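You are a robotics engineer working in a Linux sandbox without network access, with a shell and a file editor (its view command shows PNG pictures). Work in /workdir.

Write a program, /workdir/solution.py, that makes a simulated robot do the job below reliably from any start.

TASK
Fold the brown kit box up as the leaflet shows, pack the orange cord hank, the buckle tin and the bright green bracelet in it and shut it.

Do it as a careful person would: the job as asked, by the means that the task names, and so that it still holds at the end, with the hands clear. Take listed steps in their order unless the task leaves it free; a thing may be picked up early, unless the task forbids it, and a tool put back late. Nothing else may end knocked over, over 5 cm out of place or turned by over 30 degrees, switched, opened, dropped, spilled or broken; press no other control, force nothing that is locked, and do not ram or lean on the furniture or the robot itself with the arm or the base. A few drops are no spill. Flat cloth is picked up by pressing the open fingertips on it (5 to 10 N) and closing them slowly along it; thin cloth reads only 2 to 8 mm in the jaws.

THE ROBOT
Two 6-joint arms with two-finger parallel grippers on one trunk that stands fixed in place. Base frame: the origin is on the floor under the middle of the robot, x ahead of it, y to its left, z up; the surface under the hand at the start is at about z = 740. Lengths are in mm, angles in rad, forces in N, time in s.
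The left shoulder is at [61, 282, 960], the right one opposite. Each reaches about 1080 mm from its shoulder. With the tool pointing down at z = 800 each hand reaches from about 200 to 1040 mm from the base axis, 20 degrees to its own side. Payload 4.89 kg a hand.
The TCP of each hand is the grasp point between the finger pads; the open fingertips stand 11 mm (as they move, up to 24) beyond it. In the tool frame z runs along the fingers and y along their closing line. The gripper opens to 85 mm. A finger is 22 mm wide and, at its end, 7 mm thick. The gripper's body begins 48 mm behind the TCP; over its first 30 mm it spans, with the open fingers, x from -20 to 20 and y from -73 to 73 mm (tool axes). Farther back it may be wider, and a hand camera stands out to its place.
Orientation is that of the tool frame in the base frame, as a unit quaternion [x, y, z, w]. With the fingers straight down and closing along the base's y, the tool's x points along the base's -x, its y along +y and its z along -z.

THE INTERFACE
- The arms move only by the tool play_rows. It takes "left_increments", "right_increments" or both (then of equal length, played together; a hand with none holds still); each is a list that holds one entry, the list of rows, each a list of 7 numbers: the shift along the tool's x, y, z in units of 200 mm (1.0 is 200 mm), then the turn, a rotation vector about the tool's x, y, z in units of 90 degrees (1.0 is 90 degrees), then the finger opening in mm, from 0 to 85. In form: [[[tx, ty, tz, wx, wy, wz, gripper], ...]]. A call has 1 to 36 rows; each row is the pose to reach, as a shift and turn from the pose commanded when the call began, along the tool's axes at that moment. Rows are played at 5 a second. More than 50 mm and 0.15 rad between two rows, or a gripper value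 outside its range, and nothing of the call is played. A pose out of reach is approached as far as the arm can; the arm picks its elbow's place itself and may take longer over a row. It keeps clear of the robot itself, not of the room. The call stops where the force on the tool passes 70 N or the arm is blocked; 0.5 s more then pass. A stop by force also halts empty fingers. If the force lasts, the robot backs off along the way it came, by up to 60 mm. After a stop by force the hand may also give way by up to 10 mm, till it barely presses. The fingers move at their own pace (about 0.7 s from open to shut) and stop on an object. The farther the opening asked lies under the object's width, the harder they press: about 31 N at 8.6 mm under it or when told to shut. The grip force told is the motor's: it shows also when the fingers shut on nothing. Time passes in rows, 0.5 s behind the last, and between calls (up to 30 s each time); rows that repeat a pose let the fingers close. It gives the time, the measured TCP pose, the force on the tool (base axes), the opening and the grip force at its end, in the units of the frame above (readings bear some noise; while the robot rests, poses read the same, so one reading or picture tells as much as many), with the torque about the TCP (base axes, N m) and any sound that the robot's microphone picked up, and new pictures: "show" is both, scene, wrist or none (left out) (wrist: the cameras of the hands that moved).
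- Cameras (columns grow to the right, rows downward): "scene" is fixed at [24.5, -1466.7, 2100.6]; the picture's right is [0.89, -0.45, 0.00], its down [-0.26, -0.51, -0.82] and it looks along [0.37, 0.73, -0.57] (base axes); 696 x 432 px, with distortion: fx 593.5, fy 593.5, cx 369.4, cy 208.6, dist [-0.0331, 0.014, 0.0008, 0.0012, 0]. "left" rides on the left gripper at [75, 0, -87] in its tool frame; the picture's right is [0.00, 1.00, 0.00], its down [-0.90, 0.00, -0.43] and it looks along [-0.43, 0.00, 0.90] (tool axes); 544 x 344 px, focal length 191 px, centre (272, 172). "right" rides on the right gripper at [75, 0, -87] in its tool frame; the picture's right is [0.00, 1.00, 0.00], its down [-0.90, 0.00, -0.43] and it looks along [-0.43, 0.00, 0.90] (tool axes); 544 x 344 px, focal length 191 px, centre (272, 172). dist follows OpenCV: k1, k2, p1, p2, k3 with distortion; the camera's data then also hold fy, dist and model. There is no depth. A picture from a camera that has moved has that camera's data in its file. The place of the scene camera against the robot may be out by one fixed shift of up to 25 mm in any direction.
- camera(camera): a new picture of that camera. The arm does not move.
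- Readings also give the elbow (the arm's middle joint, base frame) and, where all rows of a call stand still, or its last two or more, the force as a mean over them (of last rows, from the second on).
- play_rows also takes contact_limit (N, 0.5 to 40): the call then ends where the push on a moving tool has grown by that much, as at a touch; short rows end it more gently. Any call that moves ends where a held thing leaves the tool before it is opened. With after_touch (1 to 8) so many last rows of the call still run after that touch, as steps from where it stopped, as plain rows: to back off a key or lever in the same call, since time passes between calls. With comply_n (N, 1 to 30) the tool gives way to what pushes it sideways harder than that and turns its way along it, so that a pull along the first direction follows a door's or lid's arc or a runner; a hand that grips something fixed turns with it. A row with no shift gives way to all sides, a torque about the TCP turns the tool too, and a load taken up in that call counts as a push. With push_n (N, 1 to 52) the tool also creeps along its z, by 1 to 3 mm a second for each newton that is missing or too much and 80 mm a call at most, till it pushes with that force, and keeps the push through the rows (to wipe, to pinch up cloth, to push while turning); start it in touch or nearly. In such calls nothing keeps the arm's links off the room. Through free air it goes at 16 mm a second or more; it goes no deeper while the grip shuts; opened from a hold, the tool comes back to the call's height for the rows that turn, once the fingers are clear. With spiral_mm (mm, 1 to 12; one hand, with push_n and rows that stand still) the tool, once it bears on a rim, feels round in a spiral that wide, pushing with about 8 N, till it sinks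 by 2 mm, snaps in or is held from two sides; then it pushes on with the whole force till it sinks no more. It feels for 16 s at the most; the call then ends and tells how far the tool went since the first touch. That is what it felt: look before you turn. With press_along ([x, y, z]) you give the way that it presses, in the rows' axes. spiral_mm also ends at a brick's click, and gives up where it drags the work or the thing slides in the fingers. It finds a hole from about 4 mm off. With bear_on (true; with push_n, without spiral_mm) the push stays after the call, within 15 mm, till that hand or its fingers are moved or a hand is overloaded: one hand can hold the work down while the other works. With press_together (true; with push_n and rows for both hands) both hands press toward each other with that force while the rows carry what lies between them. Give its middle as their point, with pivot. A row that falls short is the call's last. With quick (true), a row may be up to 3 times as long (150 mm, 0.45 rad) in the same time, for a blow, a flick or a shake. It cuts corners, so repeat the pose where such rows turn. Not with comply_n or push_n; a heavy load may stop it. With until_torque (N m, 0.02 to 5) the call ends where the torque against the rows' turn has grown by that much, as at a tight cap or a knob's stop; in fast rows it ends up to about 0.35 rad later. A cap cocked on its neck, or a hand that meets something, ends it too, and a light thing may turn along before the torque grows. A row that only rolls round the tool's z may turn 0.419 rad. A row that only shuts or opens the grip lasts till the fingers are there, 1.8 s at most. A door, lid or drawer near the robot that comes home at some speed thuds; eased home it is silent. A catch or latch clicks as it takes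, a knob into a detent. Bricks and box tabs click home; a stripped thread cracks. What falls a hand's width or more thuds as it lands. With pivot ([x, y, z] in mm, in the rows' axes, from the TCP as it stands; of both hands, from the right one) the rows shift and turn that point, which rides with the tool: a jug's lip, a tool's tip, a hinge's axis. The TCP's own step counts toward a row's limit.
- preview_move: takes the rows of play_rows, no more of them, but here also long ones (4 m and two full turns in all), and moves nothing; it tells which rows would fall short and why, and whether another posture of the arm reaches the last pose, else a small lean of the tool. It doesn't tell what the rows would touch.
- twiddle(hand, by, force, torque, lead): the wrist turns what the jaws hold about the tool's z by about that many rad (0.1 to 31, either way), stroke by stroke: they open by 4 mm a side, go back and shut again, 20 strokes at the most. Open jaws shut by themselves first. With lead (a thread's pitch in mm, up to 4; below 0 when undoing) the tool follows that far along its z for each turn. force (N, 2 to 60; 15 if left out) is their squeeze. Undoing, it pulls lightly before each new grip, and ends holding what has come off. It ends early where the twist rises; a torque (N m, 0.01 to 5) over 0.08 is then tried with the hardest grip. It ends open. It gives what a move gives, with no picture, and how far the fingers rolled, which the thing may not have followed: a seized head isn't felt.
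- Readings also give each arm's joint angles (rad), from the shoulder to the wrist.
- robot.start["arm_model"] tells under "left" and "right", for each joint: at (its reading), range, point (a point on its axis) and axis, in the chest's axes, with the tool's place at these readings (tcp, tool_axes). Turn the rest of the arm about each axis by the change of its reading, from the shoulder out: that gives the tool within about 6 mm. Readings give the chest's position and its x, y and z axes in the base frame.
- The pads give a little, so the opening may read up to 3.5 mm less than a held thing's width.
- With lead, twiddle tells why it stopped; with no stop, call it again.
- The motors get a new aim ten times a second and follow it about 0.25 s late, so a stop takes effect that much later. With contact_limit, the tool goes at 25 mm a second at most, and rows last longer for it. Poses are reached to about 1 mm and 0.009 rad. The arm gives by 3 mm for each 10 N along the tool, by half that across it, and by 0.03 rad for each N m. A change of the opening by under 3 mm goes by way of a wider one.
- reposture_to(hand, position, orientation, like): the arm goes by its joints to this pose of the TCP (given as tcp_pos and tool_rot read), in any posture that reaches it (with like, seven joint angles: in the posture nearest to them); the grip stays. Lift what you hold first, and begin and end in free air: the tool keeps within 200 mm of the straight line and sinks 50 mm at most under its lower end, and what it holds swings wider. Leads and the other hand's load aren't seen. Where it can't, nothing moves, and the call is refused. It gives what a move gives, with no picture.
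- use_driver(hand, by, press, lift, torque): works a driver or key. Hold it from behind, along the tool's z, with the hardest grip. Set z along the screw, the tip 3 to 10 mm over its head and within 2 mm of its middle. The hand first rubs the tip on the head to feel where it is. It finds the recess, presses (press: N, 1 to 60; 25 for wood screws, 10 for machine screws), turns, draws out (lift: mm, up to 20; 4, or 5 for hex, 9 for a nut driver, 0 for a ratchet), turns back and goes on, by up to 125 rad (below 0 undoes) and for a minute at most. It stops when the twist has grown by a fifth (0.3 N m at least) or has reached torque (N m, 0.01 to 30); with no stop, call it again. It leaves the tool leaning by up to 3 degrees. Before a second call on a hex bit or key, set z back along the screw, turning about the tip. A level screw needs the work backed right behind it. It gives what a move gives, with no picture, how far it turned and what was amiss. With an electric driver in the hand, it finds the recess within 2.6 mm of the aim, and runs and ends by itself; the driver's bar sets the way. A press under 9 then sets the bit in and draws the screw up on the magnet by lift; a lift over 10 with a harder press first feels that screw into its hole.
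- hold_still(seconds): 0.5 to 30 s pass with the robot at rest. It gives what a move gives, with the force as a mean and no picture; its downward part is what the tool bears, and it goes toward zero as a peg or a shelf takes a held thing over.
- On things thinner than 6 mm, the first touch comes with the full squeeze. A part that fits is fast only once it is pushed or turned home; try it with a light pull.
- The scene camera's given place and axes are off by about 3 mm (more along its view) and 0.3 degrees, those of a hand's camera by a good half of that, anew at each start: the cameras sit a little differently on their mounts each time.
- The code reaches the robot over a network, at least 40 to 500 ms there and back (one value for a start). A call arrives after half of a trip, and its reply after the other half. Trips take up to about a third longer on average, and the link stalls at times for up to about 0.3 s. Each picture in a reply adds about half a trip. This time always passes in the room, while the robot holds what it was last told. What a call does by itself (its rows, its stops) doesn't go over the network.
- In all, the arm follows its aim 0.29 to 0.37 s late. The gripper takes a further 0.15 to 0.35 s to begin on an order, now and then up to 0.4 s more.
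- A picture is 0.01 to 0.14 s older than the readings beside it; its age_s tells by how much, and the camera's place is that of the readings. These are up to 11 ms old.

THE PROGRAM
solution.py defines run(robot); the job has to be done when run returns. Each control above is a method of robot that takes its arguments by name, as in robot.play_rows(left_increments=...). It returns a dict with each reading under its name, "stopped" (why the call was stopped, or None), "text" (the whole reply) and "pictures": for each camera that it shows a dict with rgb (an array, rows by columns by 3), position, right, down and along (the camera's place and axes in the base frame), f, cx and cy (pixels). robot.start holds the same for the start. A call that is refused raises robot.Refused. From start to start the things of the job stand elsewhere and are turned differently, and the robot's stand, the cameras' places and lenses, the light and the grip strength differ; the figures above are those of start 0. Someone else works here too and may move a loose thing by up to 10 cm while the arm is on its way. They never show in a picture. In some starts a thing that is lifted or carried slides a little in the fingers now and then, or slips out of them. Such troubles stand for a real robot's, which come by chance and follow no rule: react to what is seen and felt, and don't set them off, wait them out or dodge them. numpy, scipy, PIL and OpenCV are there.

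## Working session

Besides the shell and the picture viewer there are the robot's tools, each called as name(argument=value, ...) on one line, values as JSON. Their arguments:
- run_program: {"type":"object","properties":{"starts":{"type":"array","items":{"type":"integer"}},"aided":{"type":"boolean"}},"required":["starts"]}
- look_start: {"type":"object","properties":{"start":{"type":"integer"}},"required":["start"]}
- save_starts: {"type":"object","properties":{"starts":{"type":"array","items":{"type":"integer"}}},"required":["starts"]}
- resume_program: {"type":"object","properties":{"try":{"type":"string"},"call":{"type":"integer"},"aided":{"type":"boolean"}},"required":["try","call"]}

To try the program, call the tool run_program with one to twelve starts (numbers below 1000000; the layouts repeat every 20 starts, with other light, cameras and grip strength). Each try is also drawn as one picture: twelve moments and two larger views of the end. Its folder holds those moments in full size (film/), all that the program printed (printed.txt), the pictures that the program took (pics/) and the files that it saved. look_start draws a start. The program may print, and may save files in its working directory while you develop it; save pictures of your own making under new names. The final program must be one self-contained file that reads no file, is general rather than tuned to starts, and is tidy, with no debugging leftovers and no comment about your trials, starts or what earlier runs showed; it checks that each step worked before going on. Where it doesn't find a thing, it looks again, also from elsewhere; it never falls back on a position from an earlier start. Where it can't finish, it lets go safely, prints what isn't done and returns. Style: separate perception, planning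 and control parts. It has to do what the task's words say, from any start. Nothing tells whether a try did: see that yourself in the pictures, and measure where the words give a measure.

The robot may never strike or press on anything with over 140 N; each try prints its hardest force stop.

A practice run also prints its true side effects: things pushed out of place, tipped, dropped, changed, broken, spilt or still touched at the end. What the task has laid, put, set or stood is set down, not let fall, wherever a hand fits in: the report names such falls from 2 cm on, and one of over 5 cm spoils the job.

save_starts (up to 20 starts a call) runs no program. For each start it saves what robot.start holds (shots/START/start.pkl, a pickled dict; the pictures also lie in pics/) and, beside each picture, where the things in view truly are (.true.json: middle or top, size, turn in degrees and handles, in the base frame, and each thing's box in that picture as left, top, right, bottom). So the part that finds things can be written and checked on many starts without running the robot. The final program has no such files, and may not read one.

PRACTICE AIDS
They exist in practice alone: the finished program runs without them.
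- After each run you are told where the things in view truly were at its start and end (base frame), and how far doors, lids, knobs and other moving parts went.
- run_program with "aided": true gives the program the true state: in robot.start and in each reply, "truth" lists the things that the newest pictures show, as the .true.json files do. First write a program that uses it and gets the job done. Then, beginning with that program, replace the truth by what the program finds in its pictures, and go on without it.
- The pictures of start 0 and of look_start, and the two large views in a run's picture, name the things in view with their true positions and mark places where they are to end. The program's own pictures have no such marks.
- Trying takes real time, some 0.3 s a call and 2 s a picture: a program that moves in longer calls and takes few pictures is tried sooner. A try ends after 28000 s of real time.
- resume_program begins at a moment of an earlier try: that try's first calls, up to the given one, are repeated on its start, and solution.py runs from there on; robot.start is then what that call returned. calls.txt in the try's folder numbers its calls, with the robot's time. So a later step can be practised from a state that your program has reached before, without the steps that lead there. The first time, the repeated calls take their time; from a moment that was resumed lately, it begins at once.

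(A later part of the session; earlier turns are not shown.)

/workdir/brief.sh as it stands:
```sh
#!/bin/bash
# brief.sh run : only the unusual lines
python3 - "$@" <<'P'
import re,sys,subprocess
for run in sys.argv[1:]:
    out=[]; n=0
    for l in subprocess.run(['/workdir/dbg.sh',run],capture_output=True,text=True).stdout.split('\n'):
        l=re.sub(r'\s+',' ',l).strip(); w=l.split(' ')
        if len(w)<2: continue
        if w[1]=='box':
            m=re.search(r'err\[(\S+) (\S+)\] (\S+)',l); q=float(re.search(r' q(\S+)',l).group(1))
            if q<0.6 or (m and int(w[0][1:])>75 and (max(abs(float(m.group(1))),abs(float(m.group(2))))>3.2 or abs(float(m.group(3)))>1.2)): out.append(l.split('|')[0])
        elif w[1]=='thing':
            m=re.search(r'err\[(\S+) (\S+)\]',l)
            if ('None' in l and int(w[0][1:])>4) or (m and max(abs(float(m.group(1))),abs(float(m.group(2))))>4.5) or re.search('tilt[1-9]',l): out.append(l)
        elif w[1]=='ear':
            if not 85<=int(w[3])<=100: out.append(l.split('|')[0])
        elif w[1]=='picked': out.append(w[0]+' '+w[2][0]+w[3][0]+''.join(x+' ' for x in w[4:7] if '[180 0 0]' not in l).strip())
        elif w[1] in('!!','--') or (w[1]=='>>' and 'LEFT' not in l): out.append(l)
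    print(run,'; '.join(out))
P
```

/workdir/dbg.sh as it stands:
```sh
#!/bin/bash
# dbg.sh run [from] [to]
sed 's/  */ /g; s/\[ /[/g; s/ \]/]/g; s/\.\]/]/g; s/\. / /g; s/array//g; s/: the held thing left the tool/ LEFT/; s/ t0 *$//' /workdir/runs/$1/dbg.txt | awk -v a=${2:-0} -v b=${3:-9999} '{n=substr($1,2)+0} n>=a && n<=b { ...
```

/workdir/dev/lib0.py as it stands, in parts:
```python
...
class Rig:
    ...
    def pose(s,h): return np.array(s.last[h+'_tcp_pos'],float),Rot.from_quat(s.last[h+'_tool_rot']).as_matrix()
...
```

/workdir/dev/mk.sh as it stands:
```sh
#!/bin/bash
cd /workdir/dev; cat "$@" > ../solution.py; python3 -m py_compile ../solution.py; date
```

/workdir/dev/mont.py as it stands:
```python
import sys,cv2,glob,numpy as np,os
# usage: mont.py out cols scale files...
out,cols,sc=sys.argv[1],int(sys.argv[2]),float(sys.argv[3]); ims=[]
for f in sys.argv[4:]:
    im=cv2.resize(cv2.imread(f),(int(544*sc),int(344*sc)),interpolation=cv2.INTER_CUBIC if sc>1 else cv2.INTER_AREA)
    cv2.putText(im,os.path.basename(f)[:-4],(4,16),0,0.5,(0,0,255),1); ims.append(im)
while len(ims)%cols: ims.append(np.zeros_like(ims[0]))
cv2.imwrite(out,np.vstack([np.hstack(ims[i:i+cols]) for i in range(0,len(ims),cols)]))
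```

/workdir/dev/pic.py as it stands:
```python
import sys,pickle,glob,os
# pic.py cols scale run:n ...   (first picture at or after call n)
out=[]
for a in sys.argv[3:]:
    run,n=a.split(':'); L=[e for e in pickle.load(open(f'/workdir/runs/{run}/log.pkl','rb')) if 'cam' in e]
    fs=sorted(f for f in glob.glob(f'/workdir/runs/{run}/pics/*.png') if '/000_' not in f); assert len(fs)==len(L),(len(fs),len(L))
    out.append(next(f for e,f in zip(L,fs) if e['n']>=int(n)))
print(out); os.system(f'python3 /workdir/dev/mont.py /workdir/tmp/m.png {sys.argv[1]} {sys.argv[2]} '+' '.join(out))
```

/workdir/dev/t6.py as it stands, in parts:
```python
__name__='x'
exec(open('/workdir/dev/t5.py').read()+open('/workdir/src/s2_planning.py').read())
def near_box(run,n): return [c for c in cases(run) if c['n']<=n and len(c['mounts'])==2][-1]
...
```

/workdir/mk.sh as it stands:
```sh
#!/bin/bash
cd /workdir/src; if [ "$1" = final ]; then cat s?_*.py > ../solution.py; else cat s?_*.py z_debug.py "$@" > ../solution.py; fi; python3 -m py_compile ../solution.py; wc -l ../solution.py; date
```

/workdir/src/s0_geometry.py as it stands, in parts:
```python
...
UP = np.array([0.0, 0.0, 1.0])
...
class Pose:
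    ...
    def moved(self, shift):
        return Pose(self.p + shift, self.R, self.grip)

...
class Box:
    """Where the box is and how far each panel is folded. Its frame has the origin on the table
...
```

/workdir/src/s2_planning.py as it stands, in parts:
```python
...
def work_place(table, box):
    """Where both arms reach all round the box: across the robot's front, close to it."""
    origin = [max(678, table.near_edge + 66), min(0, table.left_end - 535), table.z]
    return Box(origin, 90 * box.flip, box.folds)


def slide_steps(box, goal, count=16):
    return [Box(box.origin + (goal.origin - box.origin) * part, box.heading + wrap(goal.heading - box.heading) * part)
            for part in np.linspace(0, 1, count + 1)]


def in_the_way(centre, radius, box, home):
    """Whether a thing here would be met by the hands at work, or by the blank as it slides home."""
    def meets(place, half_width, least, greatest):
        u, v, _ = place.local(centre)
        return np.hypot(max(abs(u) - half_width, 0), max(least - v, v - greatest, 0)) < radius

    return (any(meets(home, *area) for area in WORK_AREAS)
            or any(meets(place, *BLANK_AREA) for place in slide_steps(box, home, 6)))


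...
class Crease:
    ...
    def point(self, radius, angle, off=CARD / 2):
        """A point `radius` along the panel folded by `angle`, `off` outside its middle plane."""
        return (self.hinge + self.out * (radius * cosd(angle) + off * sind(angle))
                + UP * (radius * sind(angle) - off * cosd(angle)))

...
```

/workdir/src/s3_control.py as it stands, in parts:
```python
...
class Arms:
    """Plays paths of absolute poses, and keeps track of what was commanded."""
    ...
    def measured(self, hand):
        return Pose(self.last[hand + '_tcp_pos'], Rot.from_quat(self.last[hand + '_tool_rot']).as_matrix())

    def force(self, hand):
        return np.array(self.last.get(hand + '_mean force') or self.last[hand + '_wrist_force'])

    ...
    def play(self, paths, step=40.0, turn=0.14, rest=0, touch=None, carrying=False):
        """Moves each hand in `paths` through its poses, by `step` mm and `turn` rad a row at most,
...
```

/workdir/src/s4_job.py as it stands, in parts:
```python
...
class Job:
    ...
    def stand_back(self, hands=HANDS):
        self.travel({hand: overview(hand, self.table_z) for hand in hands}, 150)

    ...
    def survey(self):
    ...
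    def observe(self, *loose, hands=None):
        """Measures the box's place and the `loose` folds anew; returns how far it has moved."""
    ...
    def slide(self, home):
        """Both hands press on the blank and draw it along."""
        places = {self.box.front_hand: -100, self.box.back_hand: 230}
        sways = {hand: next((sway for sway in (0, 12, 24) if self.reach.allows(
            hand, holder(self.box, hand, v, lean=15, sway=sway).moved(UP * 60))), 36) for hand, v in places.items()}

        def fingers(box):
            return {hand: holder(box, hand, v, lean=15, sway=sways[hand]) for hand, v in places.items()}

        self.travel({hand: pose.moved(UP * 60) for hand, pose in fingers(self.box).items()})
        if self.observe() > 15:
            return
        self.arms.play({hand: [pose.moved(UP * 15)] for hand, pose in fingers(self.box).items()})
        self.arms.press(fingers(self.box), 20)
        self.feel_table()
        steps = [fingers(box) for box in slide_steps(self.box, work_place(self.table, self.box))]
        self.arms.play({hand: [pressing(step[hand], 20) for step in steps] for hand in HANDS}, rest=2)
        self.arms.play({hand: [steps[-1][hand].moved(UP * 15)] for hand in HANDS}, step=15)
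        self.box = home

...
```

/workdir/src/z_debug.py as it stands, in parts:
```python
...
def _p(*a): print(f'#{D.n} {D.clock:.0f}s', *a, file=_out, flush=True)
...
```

run_program(starts=[0,2,5,6,8,9,10], aided=true)

```text
start 0: the program ran to its end; ended at 796 s after 338 calls; force stops 0; side effects: none; picture: runs/044_start0/film.png
truly, at the start (base frame, mm): brown kit box middle [821.0, 51.0, 741.0], turned -10.0 degrees; orange cord hank middle [889.0, 453.0, 750.0], turned -51.0 degrees; brown kit box inside top [821.0, 52.0, 743.0], turned -10.0 degrees; buckle tin middle [809.0, -230.0, 749.0], turned 167.0 degrees; bright green bracelet middle [942.0, -225.0, 749.0], turned -32.0 degrees; brown kit box left lid wing middle [756.0, 263.0, 741.0], turned to 0.0 degrees (shut 90.0, open 0.0); brown kit box left back ear middle [729.0, 167.0, 741.0], turned to 0.0 degrees (shut 90.0, open 0.0); brown kit box lid middle [854.0, 243.0, 741.0], turned to 0.0 degrees (shut 90.0, open 0.0); brown kit box lid flap middle [869.0, 332.0, 741.0], turned to 0.0 degrees (shut 90.0, open 0.0); brown kit box back wall middle [838.0, 150.0, 741.0], turned to -0.0 degrees (shut 90.0, open 0.0); brown kit box left front ear middle [695.0, -32.0, 741.0], turned to -0.0 degrees (shut 90.0, open 0.0); brown kit box left side middle [712.0, 69.0, 741.0], turned to 0.0 degrees (shut 90.0, open 0.0); brown kit box inner wall middle [795.0, -101.0, 741.0], turned to 0.0 degrees (shut 90.0, open 0.0); brown kit box right lid wing middle [953.0, 229.0, 741.0], turned to 0.0 degrees (shut 90.0, open 0.0); brown kit box wall top middle [799.0, -75.0, 741.0], turned to -0.0 degrees (shut 90.0, open 0.0); brown kit box front wall middle [804.0, -48.0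, 741.0], turned to -0.0 degrees (shut 90.0, open 0.0)
truly, at the end (base frame, mm): brown kit box inside top [680.0, -1.0, 743.0], turned 0.0 degrees; brown kit box wall top middle [679.0, -76.0, 789.0], turned to 89.4 degrees (shut 90.0, open 0.0)
truly, parts that move: brown kit box left lid wing turns from 90 (shut) to 0 (open) degrees: 0 at the start, 0 to 158.6 on the way, 92.9 at the end; brown kit box left back ear turns from 90 (shut) to 0 (open) degrees: 0 at the start, -54.3 to 163.8 on the way, 89.4 at the end; brown kit box lid turns from 90 (shut) to 0 (open) degrees: 0 at the start, -0.2 to 94 on the way, 94 at the end; brown kit box lid flap turns from 90 (shut) to 0 (open) degrees: 0 at the start, 0 to 102.4 on the way, 85.6 at the end; brown kit box back wall turns from 90 (shut) to 0 (open) degrees: -0 at the start, -0.8 to 90.6 on the way, 87.4 at the end; brown kit box left front ear turns from 90 (shut) to 0 (open) degrees: -0 at the start, -54.3 to 172 on the way, 89.6 at the end; brown kit box left side turns from 90 (shut) to 0 (open) degrees: 0 at the start, -0.4 to 153.3 on the way, 90.7 at the end; brown kit box inner wall turns from 90 (shut) to 0 (open) degrees: 0 at the start, 0 to 109.2 on the way, 89.7 at the end
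The box is folded, packed and shut.

start 2: the program ran to its end; ended at 789 s after 364 calls; force stops 0; side effects: none; picture: runs/044_start2/film.png
truly, at the start (base frame, mm): brown kit box middle [811.0, -11.0, 741.0], turned 20.0 degrees; orange cord hank middle [910.0, 491.0, 750.0], turned -25.0 degrees; brown kit box inside top [810.0, -9.0, 743.0], turned 20.0 degrees; buckle tin middle [721.0, -263.0, 749.0], turned 91.0 degrees; bright green bracelet middle [912.0, -328.0, 749.0], turned 156.0 degrees; brown kit box lid flap middle [711.0, 257.0, 741.0], turned to 0.0 degrees (shut 90.0, open 0.0); brown kit box lid middle [743.0, 172.0, 741.0], turned to 0.0 degrees (shut 90.0, open 0.0); brown kit box left lid wing middle [648.0, 140.0, 741.0], turned to 0.0 degrees (shut 90.0, open 0.0); brown kit box right lid wing middle [835.0, 210.0, 741.0], turned to 0.0 degrees (shut 90.0, open 0.0); brown kit box back wall middle [776.0, 83.0, 741.0], turned to -0.0 degrees (shut 90.0, open 0.0); brown kit box left back ear middle [673.0, 44.0, 741.0], turned to 0.0 degrees (shut 90.0, open 0.0); brown kit box right back ear middle [879.0, 121.0, 741.0], turned to 0.0 degrees (shut 90.0, open 0.0); brown kit box left front ear middle [744.0, -145.0, 741.0], turned to -0.0 degrees (shut 90.0, open 0.0); brown kit box left side middle [708.0, -49.0, 741.0], turned to 0.0 degrees (shut 90.0, open 0.0); brown kit box inner wall middle [865.0, -155.0, 741.0], turned to 0.0 degrees (shut 90.0, open 0.0); brown kit box right side middle [914.0, 28.0, 741.0], turned to 0.0 degrees (shut 90.0, open 0.0)
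truly, at the end (base frame, mm): brown kit box middle [676.0, -8.0, 741.0], turned 0.0 degrees; brown kit box inside top [676.0, -6.0, 743.0], turned 0.0 degrees; brown kit box wall top middle [677.0, -81.0, 789.0], turned to 90.5 degrees (shut 90.0, open 0.0)
truly, parts that move: brown kit box lid flap turns from 90 (shut) to 0 (open) degrees: 0 at the start, 0 to 119 on the way, 85.9 at the end; brown kit box lid turns from 90 (shut) to 0 (open) degrees: 0 at the start, -0.2 to 93.8 on the way, 93.8 at the end; brown kit box left lid wing turns from 90 (shut) to 0 (open) degrees: 0 at the start, -0.1 to 162.2 on the way, 92 at the end; brown kit box right lid wing turns from 90 (shut) to 0 (open) degrees: 0 at the start, 0 to 160.4 on the way, 91.5 at the end; brown kit box back wall turns from 90 (shut) to 0 (open) degrees: -0 at the start, -0.4 to 90.7 on the way, 87.4 at the end; brown kit box left back ear turns from 90 (shut) to 0 (open) degrees: 0 at the start, -58.7 to 164.5 on the way, 89.4 at the end; brown kit box right back ear turns from 90 (shut) to 0 (open) degrees: 0 at the start, -62.7 to 164.7 on the way, 89.4 at the end; brown kit box left front ear turns from 90 (shut) to 0 (open) degrees: -0 at the start, -58.8 to 163.5 on the way, 89.6 at the end
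The box is folded, packed and shut.

start 5: the program ran to its end; ended at 285 s after 132 calls; force stops 0; side effects: none; picture: runs/044_start5/film.png
truly, at the start (base frame, mm): brown kit box middle [752.0, 67.0, 741.0], turned 27.0 degrees; orange cord hank middle [834.0, 496.0, 750.0], turned 164.0 degrees; brown kit box inside top [751.0, 69.0, 743.0], turned 27.0 degrees; buckle tin middle [779.0, -208.0, 749.0], turned 117.0 degrees; bright green bracelet middle [878.0, -168.0, 749.0], turned -62.0 degrees; brown kit box lid flap middle [624.0, 323.0, 741.0], turned to 0.0 degrees (shut 90.0, open 0.0); brown kit box left lid wing middle [574.0, 200.0, 741.0], turned to 0.0 degrees (shut 90.0, open 0.0); brown kit box lid middle [665.0, 242.0, 741.0], turned to -0.0 degrees (shut 90.0, open 0.0); brown kit box right lid wing middle [753.0, 289.0, 741.0], turned to 0.0 degrees (shut 90.0, open 0.0); brown kit box left back ear middle [609.0, 107.0, 741.0], turned to 0.0 degrees (shut 90.0, open 0.0); brown kit box back wall middle [707.0, 157.0, 741.0], turned to -0.0 degrees (shut 90.0, open 0.0); brown kit box left front ear middle [699.0, -74.0, 741.0], turned to -0.0 degrees (shut 90.0, open 0.0); brown kit box right back ear middle [806.0, 205.0, 741.0], turned to 0.0 degrees (shut 90.0, open 0.0); brown kit box left side middle [653.0, 18.0, 741.0], turned to 0.0 degrees (shut 90.0, open 0.0); brown kit box wall top middle [809.0, -47.0, 741.0], turned to -0.0 degrees (shut 90.0, open 0.0); brown kit box front wall middle [797.0, -23.0, 741.0], turned to -0.0 degrees (shut 90.0, open 0.0)
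truly, at the end (base frame, mm): brown kit box middle [696.0, 1.0, 742.0], turned 4.0 degrees; orange cord hank middle [834.0, 496.0, 750.0], turned 164.0 degrees; brown kit box inside top [696.0, 3.0, 743.0], turned 4.0 degrees; buckle tin middle [779.0, -243.0, 749.0], turned 117.0 degrees; bright green bracelet middle [923.0, -202.0, 749.0], turned -57.0 degrees
truly, parts that move: brown kit box lid flap turns from 90 (shut) to 0 (open) degrees: 0 at the start, 0 to 0.2 on the way, 0.2 at the end; brown kit box left lid wing turns from 90 (shut) to 0 (open) degrees: 0 at the start, 0 to 0.3 on the way, 0.3 at the end; brown kit box lid turns from 90 (shut) to 0 (open) degrees: -0 at the start, -0 to 0.1 on the way, 0 at the end; brown kit box right lid wing turns from 90 (shut) to 0 (open) degrees: 0 at the start, 0 to 0.1 on the way, 0.1 at the end; brown kit box left back ear turns from 90 (shut) to 0 (open) degrees: 0 at the start, 0 to 0 on the way, -0 at the end; brown kit box back wall turns from 90 (shut) to 0 (open) degrees: -0 at the start, -0.1 to -0 on the way, -0 at the end; brown kit box left front ear turns from 90 (shut) to 0 (open) degrees: -0 at the start, -0 to 0.1 on the way, 0.1 at the end; brown kit box right back ear turns from 90 (shut) to 0 (open) degrees: 0 at the start, 0 to 0 on the way, -0 at the end
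Stopped while laying the blank to hand: the blank would not slide to the work place. Not done: laying the blank to hand, folding the sides, folding the ears, locking the front wall, folding the lid's wings and flap, raising the back wall, packing the bracelet, packing the tin, packing the hank, checking the contents, shutting the lid

start 6: the program ran to its end; ended at 839 s after 371 calls; force stops 0; side effects: none; picture: runs/044_start6/film.png
truly, at the start (base frame, mm): brown kit box middle [831.0, 86.0, 741.0], turned 176.0 degrees; orange cord hank middle [970.0, 308.0, 750.0], turned -16.0 degrees; brown kit box inside top [831.0, 84.0, 743.0], turned 176.0 degrees; buckle tin middle [751.0, -286.0, 749.0], turned -148.0 degrees; bright green bracelet middle [924.0, -295.0, 749.0], turned 74.0 degrees; brown kit box right lid wing middle [716.0, -104.0, 741.0], turned to 0.0 degrees (shut 90.0, open 0.0); brown kit box right front ear middle [729.0, 196.0, 741.0], turned to -0.0 degrees (shut 90.0, open 0.0); brown kit box right side middle [721.0, 94.0, 741.0], turned to 0.0 degrees (shut 90.0, open 0.0); brown kit box lid flap middle [809.0, -199.0, 741.0], turned to 0.0 degrees (shut 90.0, open 0.0); brown kit box right back ear middle [714.0, -5.0, 741.0], turned to 0.0 degrees (shut 90.0, open 0.0); brown kit box lid middle [816.0, -109.0, 741.0], turned to 0.0 degrees (shut 90.0, open 0.0); brown kit box front wall middle [839.0, 186.0, 741.0], turned to -0.0 degrees (shut 90.0, open 0.0); brown kit box wall top middle [841.0, 212.0, 741.0], turned to -0.0 degrees (shut 90.0, open 0.0); brown kit box inner wall middle [843.0, 239.0, 741.0], turned to 0.0 degrees (shut 90.0, open 0.0)
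truly, at the end (base frame, mm): brown kit box middle [675.0, 4.0, 741.0], turned -179.0 degrees; brown kit box inside top [675.0, 3.0, 743.0], turned -179.0 degrees; brown kit box wall top middle [675.0, 78.0, 789.0], turned to 90.0 degrees (shut 90.0, open 0.0)
truly, parts that move: brown kit box right lid wing turns from 90 (shut) to 0 (open) degrees: 0 at the start, -0.5 to 159.7 on the way, 93.9 at the end; brown kit box right front ear turns from 90 (shut) to 0 (open) degrees: -0 at the start, -66.1 to 163.5 on the way, 89.6 at the end; brown kit box right side turns from 90 (shut) to 0 (open) degrees: 0 at the start, -0.2 to 156.9 on the way, 90.8 at the end; brown kit box lid flap turns from 90 (shut) to 0 (open) degrees: 0 at the start, 0 to 112 on the way, 85.7 at the end; brown kit box right back ear turns from 90 (shut) to 0 (open) degrees: 0 at the start, -66 to 164.7 on the way, 89.4 at the end; brown kit box lid turns from 90 (shut) to 0 (open) degrees: 0 at the start, -0.1 to 94 on the way, 94 at the end; brown kit box front wall turns from 90 (shut) to 0 (open) degrees: -0 at the start, -0 to 90.5 on the way, 89.4 at the end; brown kit box wall top turns from 90 (shut) to 0 (open) degrees: -0 at the start, -0 to 97.8 on the way, 90 at the end
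The box is folded, packed and shut.

start 8: the program ran to its end; ended at 778 s after 342 calls; force stops 0; side effects: none; picture: runs/044_start8/film.png
truly, at the start (base frame, mm): brown kit box middle [780.0, 58.0, 741.0], turned 11.0 degrees; orange cord hank middle [885.0, 441.0, 750.0], turned 74.0 degrees; brown kit box inside top [779.0, 59.0, 743.0], turned 11.0 degrees; buckle tin middle [790.0, -182.0, 749.0], turned -62.0 degrees; bright green bracelet middle [781.0, -310.0, 749.0], turned -130.0 degrees; brown kit box left lid wing middle [645.0, 234.0, 741.0], turned to 0.0 degrees (shut 90.0, open 0.0); brown kit box lid flap middle [726.0, 338.0, 741.0], turned to 0.0 degrees (shut 90.0, open 0.0); brown kit box left front ear middle [691.0, -63.0, 741.0], turned to -0.0 degrees (shut 90.0, open 0.0); brown kit box left back ear middle [653.0, 135.0, 741.0], turned to 0.0 degrees (shut 90.0, open 0.0); brown kit box lid middle [743.0, 250.0, 741.0], turned to 0.0 degrees (shut 90.0, open 0.0); brown kit box back wall middle [761.0, 156.0, 741.0], turned to -0.0 degrees (shut 90.0, open 0.0); brown kit box inner wall middle [809.0, -93.0, 741.0], turned to 0.0 degrees (shut 90.0, open 0.0); brown kit box left side middle [672.0, 37.0, 741.0], turned to 0.0 degrees (shut 90.0, open 0.0); brown kit box wall top middle [804.0, -67.0, 741.0], turned to -0.0 degrees (shut 90.0, open 0.0); brown kit box right lid wing middle [841.0, 271.0, 741.0], turned to 0.0 degrees (shut 90.0, open 0.0); brown kit box front wall middle [799.0, -41.0, 741.0], turned to -0.0 degrees (shut 90.0, open 0.0)
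truly, at the end (base frame, mm): brown kit box inside top [677.0, -3.0, 743.0], turned 1.0 degrees; brown kit box wall top middle [678.0, -78.0, 788.0], turned to 90.9 degrees (shut 90.0, open 0.0)
truly, parts that move: brown kit box left lid wing turns from 90 (shut) to 0 (open) degrees: 0 at the start, -0.1 to 160.1 on the way, 94.2 at the end; brown kit box lid flap turns from 90 (shut) to 0 (open) degrees: 0 at the start, 0 to 110.3 on the way, 85.8 at the end; brown kit box left front ear turns from 90 (shut) to 0 (open) degrees: -0 at the start, -51.8 to 161.6 on the way, 89.6 at the end; brown kit box left back ear turns from 90 (shut) to 0 (open) degrees: 0 at the start, -51.7 to 162.6 on the way, 89.4 at the end; brown kit box lid turns from 90 (shut) to 0 (open) degrees: 0 at the start, -0.4 to 93.9 on the way, 93.9 at the end; brown kit box back wall turns from 90 (shut) to 0 (open) degrees: -0 at the start, -0.8 to 90.6 on the way, 87.4 at the end; brown kit box inner wall turns from 90 (shut) to 0 (open) degrees: 0 at the start, 0 to 109.8 on the way, 88.2 at the end; brown kit box left side turns from 90 (shut) to 0 (open) degrees: 0 at the start, -0.2 to 153 on the way, 89.6 at the end
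The box is folded, packed and shut.

start 9: the program ran to its end; ended at 855 s after 342 calls; force stops 0; side effects: none; picture: runs/044_start9/film.png
truly, at the start (base frame, mm): brown kit box middle [739.0, 11.0, 741.0], turned -2.0 degrees; orange cord hank middle [923.0, 377.0, 750.0], turned -96.0 degrees; brown kit box inside top [739.0, 13.0, 743.0], turned -2.0 degrees; buckle tin middle [711.0, -232.0, 749.0], turned 122.0 degrees; bright green bracelet middle [937.0, -300.0, 749.0], turned 91.0 degrees; brown kit box inner wall middle [734.0, -142.0, 741.0], turned to 0.0 degrees (shut 90.0, open 0.0); brown kit box wall top middle [734.0, -116.0, 741.0], turned to -0.0 degrees (shut 90.0, open 0.0); brown kit box left back ear middle [633.0, 115.0, 741.0], turned to 0.0 degrees (shut 90.0, open 0.0); brown kit box left front ear middle [625.0, -87.0, 741.0], turned to -0.0 degrees (shut 90.0, open 0.0); brown kit box front wall middle [735.0, -89.0, 741.0], turned to -0.0 degrees (shut 90.0, open 0.0); brown kit box left lid wing middle [647.0, 213.0, 741.0], turned to 0.0 degrees (shut 90.0, open 0.0); brown kit box left side middle [629.0, 15.0, 741.0], turned to 0.0 degrees (shut 90.0, open 0.0); brown kit box lid middle [746.0, 206.0, 741.0], turned to 0.0 degrees (shut 90.0, open 0.0); brown kit box back wall middle [743.0, 111.0, 741.0], turned to -0.0 degrees (shut 90.0, open 0.0); brown kit box right front ear middle [845.0, -95.0, 741.0], turned to -0.0 degrees (shut 90.0, open 0.0); brown kit box lid flap middle [750.0, 297.0, 741.0], turned to 0.0 degrees (shut 90.0, open 0.0)
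truly, at the end (base frame, mm): brown kit box inside top [673.0, -8.0, 743.0], turned -1.0 degrees; brown kit box wall top middle [672.0, -83.0, 789.0], turned to 90.1 degrees (shut 90.0, open 0.0)
truly, parts that move: brown kit box inner wall turns from 90 (shut) to 0 (open) degrees: 0 at the start, 0 to 108.7 on the way, 89 at the end; brown kit box wall top turns from 90 (shut) to 0 (open) degrees: -0 at the start, -0 to 97.8 on the way, 90.1 at the end; brown kit box left back ear turns from 90 (shut) to 0 (open) degrees: 0 at the start, -54.8 to 165.2 on the way, 89.5 at the end; brown kit box left front ear turns from 90 (shut) to 0 (open) degrees: -0 at the start, -54.8 to 162 on the way, 89.6 at the end; brown kit box front wall turns from 90 (shut) to 0 (open) degrees: -0 at the start, -0 to 90.9 on the way, 89.4 at the end; brown kit box left lid wing turns from 90 (shut) to 0 (open) degrees: 0 at the start, -0.3 to 158.4 on the way, 93.3 at the end; brown kit box left side turns from 90 (shut) to 0 (open) degrees: 0 at the start, -0.6 to 153.4 on the way, 90.9 at the end; brown kit box lid turns from 90 (shut) to 0 (open) degrees: 0 at the start, -0.2 to 93.7 on the way, 93.7 at the end
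The box is folded, packed and shut.

start 10: the program ran to its end; ended at 759 s after 315 calls; force stops 0; side effects: none; picture: runs/044_start10/film.png
truly, at the start (base frame, mm): brown kit box middle [734.0, 59.0, 741.0], turned -26.0 degrees; orange cord hank middle [787.0, 487.0, 750.0], turned 44.0 degrees; brown kit box inside top [734.0, 61.0, 743.0], turned -26.0 degrees; buckle tin middle [848.0, -209.0, 749.0], turned -76.0 degrees; bright green bracelet middle [834.0, -330.0, 749.0], turned 27.0 degrees; brown kit box left back ear middle [678.0, 197.0, 741.0], turned to 0.0 degrees (shut 90.0, open 0.0); brown kit box left lid wing middle [730.0, 281.0, 741.0], turned to 0.0 degrees (shut 90.0, open 0.0); brown kit box left side middle [634.0, 107.0, 741.0], turned to 0.0 degrees (shut 90.0, open 0.0); brown kit box back wall middle [777.0, 149.0, 741.0], turned to -0.0 degrees (shut 90.0, open 0.0); brown kit box inner wall middle [666.0, -79.0, 741.0], turned to 0.0 degrees (shut 90.0, open 0.0); brown kit box lid middle [819.0, 235.0, 741.0], turned to 0.0 degrees (shut 90.0, open 0.0); brown kit box right front ear middle [788.0, -81.0, 741.0], turned to -0.0 degrees (shut 90.0, open 0.0); brown kit box wall top middle [678.0, -55.0, 741.0], turned to -0.0 degrees (shut 90.0, open 0.0); brown kit box left front ear middle [590.0, 15.0, 741.0], turned to -0.0 degrees (shut 90.0, open 0.0); brown kit box lid flap middle [859.0, 316.0, 741.0], turned to 0.0 degrees (shut 90.0, open 0.0); brown kit box front wall middle [690.0, -31.0, 741.0], turned to -0.0 degrees (shut 90.0, open 0.0)
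truly, at the end (base frame, mm): brown kit box inside top [674.0, 1.0, 743.0], turned 1.0 degrees; brown kit box wall top middle [675.0, -74.0, 789.0], turned to 90.5 degrees (shut 90.0, open 0.0)
truly, parts that move: brown kit box left back ear turns from 90 (shut) to 0 (open) degrees: 0 at the start, -63.4 to 165.3 on the way, 89.4 at the end; brown kit box left lid wing turns from 90 (shut) to 0 (open) degrees: 0 at the start, -1.4 to 158.2 on the way, 93 at the end; brown kit box left side turns from 90 (shut) to 0 (open) degrees: 0 at the start, -0.5 to 156.1 on the way, 90.1 at the end; brown kit box back wall turns from 90 (shut) to 0 (open) degrees: -0 at the start, -0.4 to 90.7 on the way, 87.4 at the end; brown kit box inner wall turns from 90 (shut) to 0 (open) degrees: 0 at the start, 0 to 109.1 on the way, 88.6 at the end; brown kit box lid turns from 90 (shut) to 0 (open) degrees: 0 at the start, -0.1 to 93.6 on the way, 93.6 at the end; brown kit box right front ear turns from 90 (shut) to 0 (open) degrees: -0 at the start, -68.2 to 163.7 on the way, 89.6 at the end; brown kit box wall top turns from 90 (shut) to 0 (open) degrees: -0 at the start, -0 to 97.6 on the way, 90.5 at the end
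The box is folded, packed and shut.
```

```bash
cd /workdir; ./brief.sh 044_start0 044_start2 044_start6 044_start8 044_start9 044_start10; echo; ./dbg.sh 044_start5
```

```text
044_start0 #6 thing hank l None true [889.0, 453.0, 750.0] tilt0; #129 -- roll_front; #143 >> heard: click, click; #227 br; #247 tr; #265 hl[129 -10 0]; #279 hl[129 0 0]; #297 -- tuck; #322 -- press_lid
044_start2 #6 thing hank l None true [910.0, 491.0, 750.0] tilt0; #14 tr; #155 -- roll_front; #172 >> heard: click, click; #254 br; #264 thing bracelet r [713.9 -11.7] err[5.9 -0.7] z752 tilt0; #273 tr; #291 hl[155 -10 8]; #306 hl[155 0 0]; #325 -- tuck; #350 -- press_lid
044_start6 #6 thing hank l None true [970.0, 308.0, 750.0] tilt0; #14 tr; #30 hl[165 10 0]; #160 -- roll_front; #176 >> heard: click, click; #228 box r [678.5 5.3] -90.5 q0.70 err[1.4 -4.3] -0.5 t0 flap:60 ; #259 br; #278 tr; #298 hl[165 0 0]; #302 !! carry stopped in row 21 (left hand) LEFT; the commanded pose is now the measured one; #314 hl[176 0 0]; #331 -- tuck; #357 -- press_lid
044_start8 #6 thing hank l None true [885.0, 441.0, 750.0] tilt0; #14 tr; #135 -- roll_front; #149 >> heard: click, click; #231 br; #235 !! carry stopped in row 20 (right hand) LEFT; the commanded pose is now the measured one; #247 br[135 0 0]; #266 tr; #284 hl[254 0 0]; #302 -- tuck; #329 -- press_lid
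044_start9 #5 thing hank l None true [923.0, 377.0, 750.0] tilt0; #5 thing hank r None true [923.0, 377.0, 750.0] tilt0; #7 thing hank l None true [923.0, 377.0, 750.0] tilt0; #16 tr; #144 -- roll_front; #159 >> heard: click, click; #242 br; #264 tr; #282 hl[264 0 0]; #301 -- tuck; #328 -- press_lid
044_start10 #6 thing hank l None true [787.0, 487.0, 750.0] tilt0; #14 tr; #135 -- roll_front; #151 >> heard: click, click; #225 br; #243 tr; #261 hl[224 0 0]; #278 -- tuck; #301 -- press_lid

#5  box lr [750.7 67.4] 116.5 q0.97 err[-1 0.9] -0.5
#5  table 578.0 638.0 1281 {'bracelet': ([873.3, -166]), 'tin': ([778.5, -205.6]), 'hank': ([833.4, 498.9])}
#7  thing bracelet r [876.7 -166.1] err[-1.3 1.9] z749 tilt0
#10  picked bracelet right [180 0 0] w 64.0
#19  thing bracelet r [922.2 -199.6] err[-0.8 2.4] z749 tilt0
#22  thing tin r [779.4 -206.8] err[0.4 1.2] z749 tilt0
#25  picked tin right [180 0 0] w 48.7
#34  thing tin r [779.4 -242] err[0.4 1] z749 tilt0
#37  box lr [750.9 67.4] 116.5 q0.96 err[-0.8 0.8] -0.5
#40  box lr [752.1 69] 116.0 q0.50 err[0.9 1.8] -1.0
#40  box lr [752.1 69] 116.0 q0.50 err[1 1.8] -1.0
#43  box l [750.3 67.3] 116.5 q0.95 err[-1.4 1] -0.5
#45  felt 739.63
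#50  box lr [710.8 7.9] 98.3 q0.90 err[-0.1 0.9] 0.3
#53  box lr [711.4 8.1] 97.9 q0.48 err[0.5 1.1] -0.1
#53  box lr [712 8.6] 97.6 q0.44 err[1.2 1.5] -0.4
#56  box l [710.7 7.9] 98.4 q0.88 err[-0.1 0.9] 0.4
#58  felt 739.75
#63  box lr [698.7 2] 95.0 q0.88 err[-1.2 0.1] 0.0
#66  box lr [700.7 3.2] 94.4 q0.44 err[0.8 1.1] -0.6
#66  box lr [700.7 3.1] 94.4 q0.48 err[0.8 1.1] -0.6
#69  box l [698.8 1.7] 95.0 q0.88 err[-1.2 -0.2] -0.0
#71  felt 739.64
#76  box lr [698.4 1.8] 94.9 q0.89 err[-0.6 0.8] -0.1
#79  box lr [700 2.8] 94.2 q0.46 err[1.1 1.7] -0.8
#79  box lr [700 2.3] 94.3 q0.50 err[1.1 1.3] -0.7
#82  box l [698 1.6] 94.8 q0.87 err[-1 0.7] -0.2
#84  felt 739.74
#89  box lr [696.8 1.9] 94.6 q0.89 err[-1.1 1] -0.4
#92  box lr [698.6 2.3] 93.8 q0.48 err[0.7 1.2] -1.2
#92  box lr [698.6 2.4] 93.9 q0.48 err[0.7 1.3] -1.1
#95  box l [696.7 1.5] 94.4 q0.88 err[-1.3 0.6] -0.6
#97  felt 739.59
#103  box lr [695.7 1.9] 94.4 q0.90 err[-1.2 0.9] 0.4
#107  box lr [697.3 2.6] 93.6 q0.42 err[0.4 1.6] -0.4
#107  box lr [697.2 2.8] 93.8 q0.50 err[0.3 1.8] -0.2
#110  box l [695.4 1.4] 94.3 q0.89 err[-1.6 0.5] 0.3
#112  felt 739.64
#118  box lr [695.5 1.8] 94.3 q0.90 err[-1.4 0.9] 0.3
#122  box lr [697.3 2.2] 93.6 q0.50 err[0.3 1.2] -0.4
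#122  box lr [697.2 2.2] 93.7 q0.52 err[0.3 1.2] -0.3
#125  box l [695.3 1.2] 94.2 q0.88 err[-1.7 0.3] 0.2
#127  felt 739.54
#132  end cpu 17
```

View /workdir/runs/044_start5/film.png

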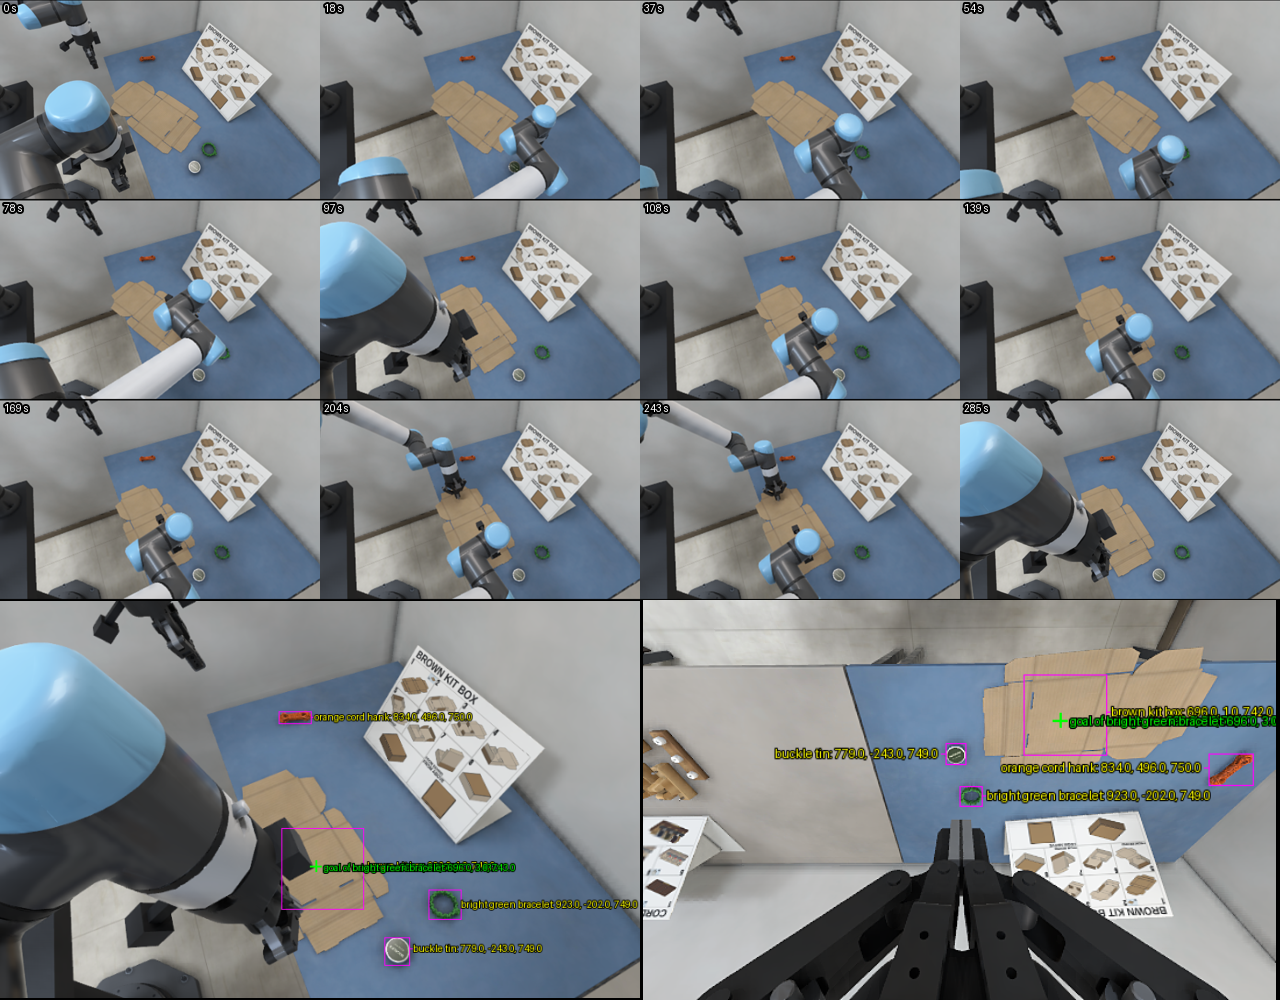

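```bash
cd /workdir && sed -n '36,66p' runs/044_start5/calls.txt | tr '\n' ';'; python3 dev/pic.py 2 1.2 044_start5:52 044_start5:53 044_start5:62 044_start5:63
```

```text
36 64.7 s camera;37 65.0 s camera;38 69.9 s play_rows;39 70.2 s camera;40 70.5 s camera;41 77.4 s play_rows;42 77.6 s camera;43 79.3 s play_rows;44 84.1 s play_rows;45 86.6 s play_rows;46 91.3 s play_rows;47 92.6 s play_rows;48 96.9 s play_rows;49 97.2 s camera;50 97.4 s camera;51 101.8 s play_rows;52 102.0 s camera;53 102.3 s camera;54 108.0 s play_rows;55 108.3 s camera;56 109.9 s play_rows;57 113.9 s play_rows;58 116.3 s play_rows;59 121.1 s play_rows;60 122.5 s play_rows;61 126.8 s play_rows;62 127.0 s camera;63 127.3 s camera;64 131.7 s play_rows;65 131.9 s camera;66 132.2 s camera;['/workdir/runs/044_start5/pics/067_left.png', '/workdir/runs/044_start5/pics/068_right.png', '/workdir/runs/044_start5/pics/081_left.png', '/workdir/runs/044_start5/pics/082_right.png']
```

View /workdir/tmp/m.png

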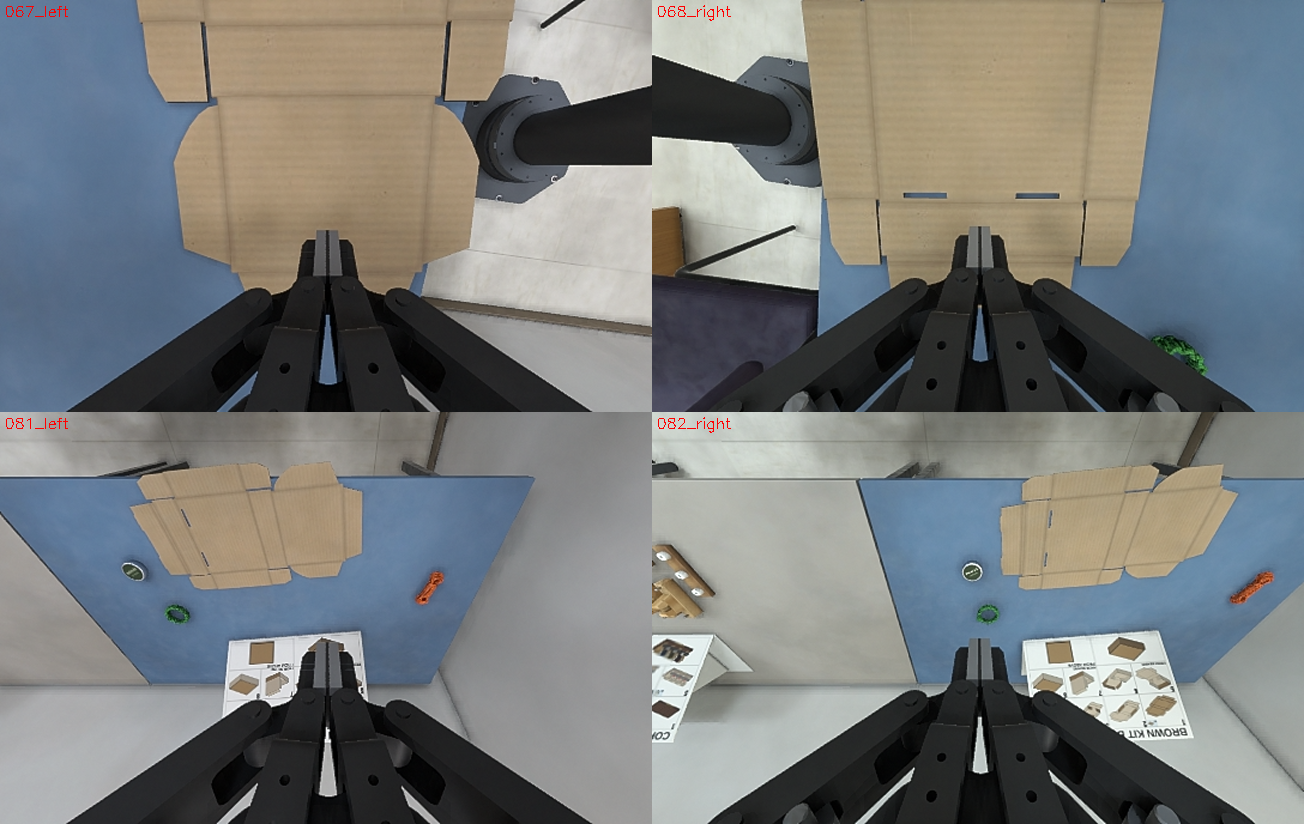

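```bash
cd /workdir && for r in 037_start1 037_start4 038_start3 038_start7 038_start17 038_start18 044_start0 044_start2 044_start6 044_start8 044_start9 044_start10; do echo $r $(./dbg.sh $r | awk '/table/{print "edge",$3} /box/&&!c{l=$4" "$5" "$6" "$7} /felt/{print l,"->"; f=1; next} f&&/box/{print $4,$5,$6";"; f=0} /calib/{c=1}'); done
```

```text
037_start1 edge 580.0 [750.1 108] -65.8 q0.66 -> [695.6 11.4] -85.3; [694.2 9.7] -84.9 q0.67 -> [680.8 2.4] -89.9;
037_start4 edge 580.0 [809.8 -23.7] 97.8 q0.80 -> [701.7 -1.8] 91.6; [700.2 -3.7] 92.3 q0.77 -> [682.1 1.1] 89.5;
038_start3 edge 622.0 [771.4 45.6] -111.6 q0.98 -> [714.6 7] -95.9; [715.6 5.5] -95.8 q0.58 -> [692.5 1.9] -91.2;
038_start7 edge 626.0 [776.4 256] -105.6 q0.71 -> [709.4 33.8] -92.6; [708.8 31.7] -92.8 q0.72 -> [693.9 3.4] -89.8;
038_start17 edge 620.0 [817.4 1.4] 82.4 q0.80 -> [706.3 -1.3] 87.3; [705.7 1.2] 86.9 q0.74 -> [689.5 -2.7] 90.0;
038_start18 edge 578.0 [818.4 32.7] 98.2 q0.65 -> [707.4 2.2] 92.9; [707.8 4.6] 92.8 q0.61 -> [679.9 -2.2] 90.2;
044_start0 edge 580.0 [821.1 49.9] 80.4 q0.76 -> [703.9 9.8] 85.6; [704 9.1] 85.8 q0.70 -> [680.4 1.4] 88.6;
044_start2 edge 580.0 [812.8 -11.5] 110.7 q0.90 -> [712.2 0.3] 97.5; [712.7 -1.5] 97.5 q0.85 -> [688.2 3.2] 92.2; [689.1 1.2] 92.3 q0.80 -> [680.5 2.1] 90.6;
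044_start6 edge 578.0 [829.8 86.8] -94.6 q0.71 -> [704.9 9.7] -91.5; [704 12.5] -91.7 q0.66 -> [681.1 -1.7] -89.7;
044_start8 edge 576.0 [778.8 58] 101.0 q0.70 -> [701.6 8.4] 93.8; [701.2 8.4] 93.8 q0.67 -> [683.1 1.7] 91.1;
044_start9 edge 576.0 [738.6 12.2] 88.2 q0.71 -> [686.4 1.7] 89.1; [685.7 0.9] 89.5 q0.64 -> [679.9 0.4] 89.2;
044_start10 edge 576.0 [732.4 59] 63.7 q0.76 -> [690.4 7.4] 84.0; [689.8 6.6] 83.7 q0.77 -> [680.1 1.9] 89.9;
```

```bash
cd /workdir && cat > src/x_slide.py <<'EOF'

def _run(robot):
    j = Job(robot); j.survey(); b = j.box
    send = Arms._send
    def told(self, rows, **k):
        r = send(self, rows, **k)
        _p(self.last['text'].split('clock:')[0].strip()[:200], *[f"{h[0]} aim{rows[h][-1].tip} at{self.measured(h).tip} f{self.force(h)}" for h in rows]); return r
    Arms._send = told
    j.observe = lambda *a, **k: 0
    j.slide(work_place(j.table, j.box))
    Arms._send = send
    j.stand_back(); j.box = b; Job.observe(j)
EOF
./mk.sh x_slide.py
```

```text
1685 ../solution.py
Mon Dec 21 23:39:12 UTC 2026
```

resume_program(try="044_start5", call=63, aided=true)

```text
start 5: the program ran to its end; ended at 151 s after 13 calls; force stops 0; side effects: none; picture: runs/045_start5/film.png
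truly, at the start (base frame, mm): brown kit box middle [752.0, 67.0, 741.0], turned 27.0 degrees; orange cord hank middle [834.0, 496.0, 750.0], turned 164.0 degrees; brown kit box inside top [751.0, 69.0, 743.0], turned 27.0 degrees; buckle tin middle [779.0, -208.0, 749.0], turned 117.0 degrees; bright green bracelet middle [878.0, -168.0, 749.0], turned -62.0 degrees; brown kit box lid flap middle [624.0, 323.0, 741.0], turned to 0.0 degrees (shut 90.0, open 0.0); brown kit box left lid wing middle [574.0, 200.0, 741.0], turned to 0.0 degrees (shut 90.0, open 0.0); brown kit box lid middle [665.0, 242.0, 741.0], turned to -0.0 degrees (shut 90.0, open 0.0); brown kit box right lid wing middle [753.0, 289.0, 741.0], turned to 0.0 degrees (shut 90.0, open 0.0); brown kit box left back ear middle [609.0, 107.0, 741.0], turned to 0.0 degrees (shut 90.0, open 0.0); brown kit box back wall middle [707.0, 157.0, 741.0], turned to -0.0 degrees (shut 90.0, open 0.0); brown kit box left front ear middle [699.0, -74.0, 741.0], turned to -0.0 degrees (shut 90.0, open 0.0); brown kit box right back ear middle [806.0, 205.0, 741.0], turned to 0.0 degrees (shut 90.0, open 0.0); brown kit box left side middle [653.0, 18.0, 741.0], turned to 0.0 degrees (shut 90.0, open 0.0); brown kit box wall top middle [809.0, -47.0, 741.0], turned to -0.0 degrees (shut 90.0, open 0.0); brown kit box front wall middle [797.0, -23.0, 741.0], turned to -0.0 degrees (shut 90.0, open 0.0)
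truly, at the end (base frame, mm): brown kit box middle [695.0, 1.0, 742.0], turned 4.0 degrees; orange cord hank middle [834.0, 496.0, 750.0], turned 164.0 degrees; brown kit box inside top [695.0, 3.0, 743.0], turned 4.0 degrees; buckle tin middle [779.0, -243.0, 749.0], turned 117.0 degrees; bright green bracelet middle [923.0, -202.0, 749.0], turned -57.0 degrees
truly, parts that move: brown kit box lid flap turns from 90 (shut) to 0 (open) degrees: 0 at the start, 0 to 0.2 on the way, 0.2 at the end; brown kit box left lid wing turns from 90 (shut) to 0 (open) degrees: 0 at the start, 0 to 0.4 on the way, 0.4 at the end; brown kit box lid turns from 90 (shut) to 0 (open) degrees: -0 at the start, -0 to 0.1 on the way, 0 at the end; brown kit box right lid wing turns from 90 (shut) to 0 (open) degrees: 0 at the start, 0 to 0.2 on the way, 0.2 at the end; brown kit box left back ear turns from 90 (shut) to 0 (open) degrees: 0 at the start, 0 to 0 on the way, -0 at the end; brown kit box back wall turns from 90 (shut) to 0 (open) degrees: -0 at the start, -0.1 to -0 on the way, -0 at the end; brown kit box left front ear turns from 90 (shut) to 0 (open) degrees: -0 at the start, -0 to 0.1 on the way, 0.1 at the end; brown kit box right back ear turns from 90 (shut) to 0 (open) degrees: 0 at the start, 0 to 0 on the way, 0 at the end
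```

```bash
cd /workdir && sed 's/  */ /g' runs/045_start5/dbg.txt | cut -c1-330; cat runs/045_start5/printed.txt
```

```text
#4 128s box lr [694.6 1.3] 93.9 q0.90 err[-1.4 0.4] -0.1 t0 
#4 128s table 578.0 638.0 1265 {'bracelet': array([ 918.2, -199. ]), 'tin': array([ 778.8, -240.8]), 'hank': array([834.4, 499.1])}
#5 135s r aim[700.7 -87.9 805.8] at[699.5 -88.7 805.5] f[-0.2 0.4 0.9] l aim[679.5 220.1 805.8] at[678.8 221.6 805.1] f[-0.4 -0.4 1.2]
#6 136s r aim[700.7 -87.9 760.8] at[698.4 -89. 760.3] f[ 0. -1.2 -0.3] l aim[679.5 220.1 760.8] at[678.9 220.9 759.1] f[0.1 0.2 0.1]
#7 138s r aim[700.7 -87.9 736.8] at[700.2 -88.5 745.1] f[-4.3 -0.5 17.5] l aim[679.5 220.1 736.8] at[678.8 220.7 745. ] f[-4.9 -2.5 19.6]
#7 138s felt 739.60
#8 143s l aim[678. 219.4 736.4] at[678.2 220.6 745. ] f[-4.4 1.1 22.7] r aim[678. -89.4 736.4] at[682.2 -90.8 745.2] f[ 7.2 0.8 15.4]
#9 145s l aim[678. 219.4 760.4] at[677.6 220.9 759.6] f[-0.3 -0.1 0. ] r aim[678. -89.4 760.4] at[677.4 -89.6 759.8] f[-0.4 0. -0.5]
#13 150s box lr [693.6 1.5] 93.8 q0.90 err[-1.4 0.6] -0.2 t0 
#13 150s end cpu 3
```

```bash
cd /workdir && python3 - <<'EOF'
p='src/s2_planning.py'; s=open(p).read()
s=s.replace('''def in_the_way(''','''def slide_route(box, home):
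    """Home by way of a place nearer the robot: friction lets the blank turn only while it travels."""
    nearer = Box(home.point(-30, 0), home.heading)
    return slide_steps(box, nearer) + slide_steps(nearer, home, 6)[1:]


def in_the_way(''')
open(p,'w').write(s)
p='src/s4_job.py'; s=open(p).read()
s=s.replace("for box in slide_steps(self.box, work_place(self.table, self.box))]","for box in slide_route(self.box, work_place(self.table, self.box))]")
s=s.replace('''        if self.observe() > 15:
            return
        self.arms.play({hand: [pose.moved(UP * 15)]''','''        if self.observe(hands=[self.box.front_hand]) > 15:
            return
        self.arms.play({hand: [pose.moved(UP * 15)]''')
open(p,'w').write(s)
EOF
./mk.sh x_slide.py
```

```text
1691 ../solution.py
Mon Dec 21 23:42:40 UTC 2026
```

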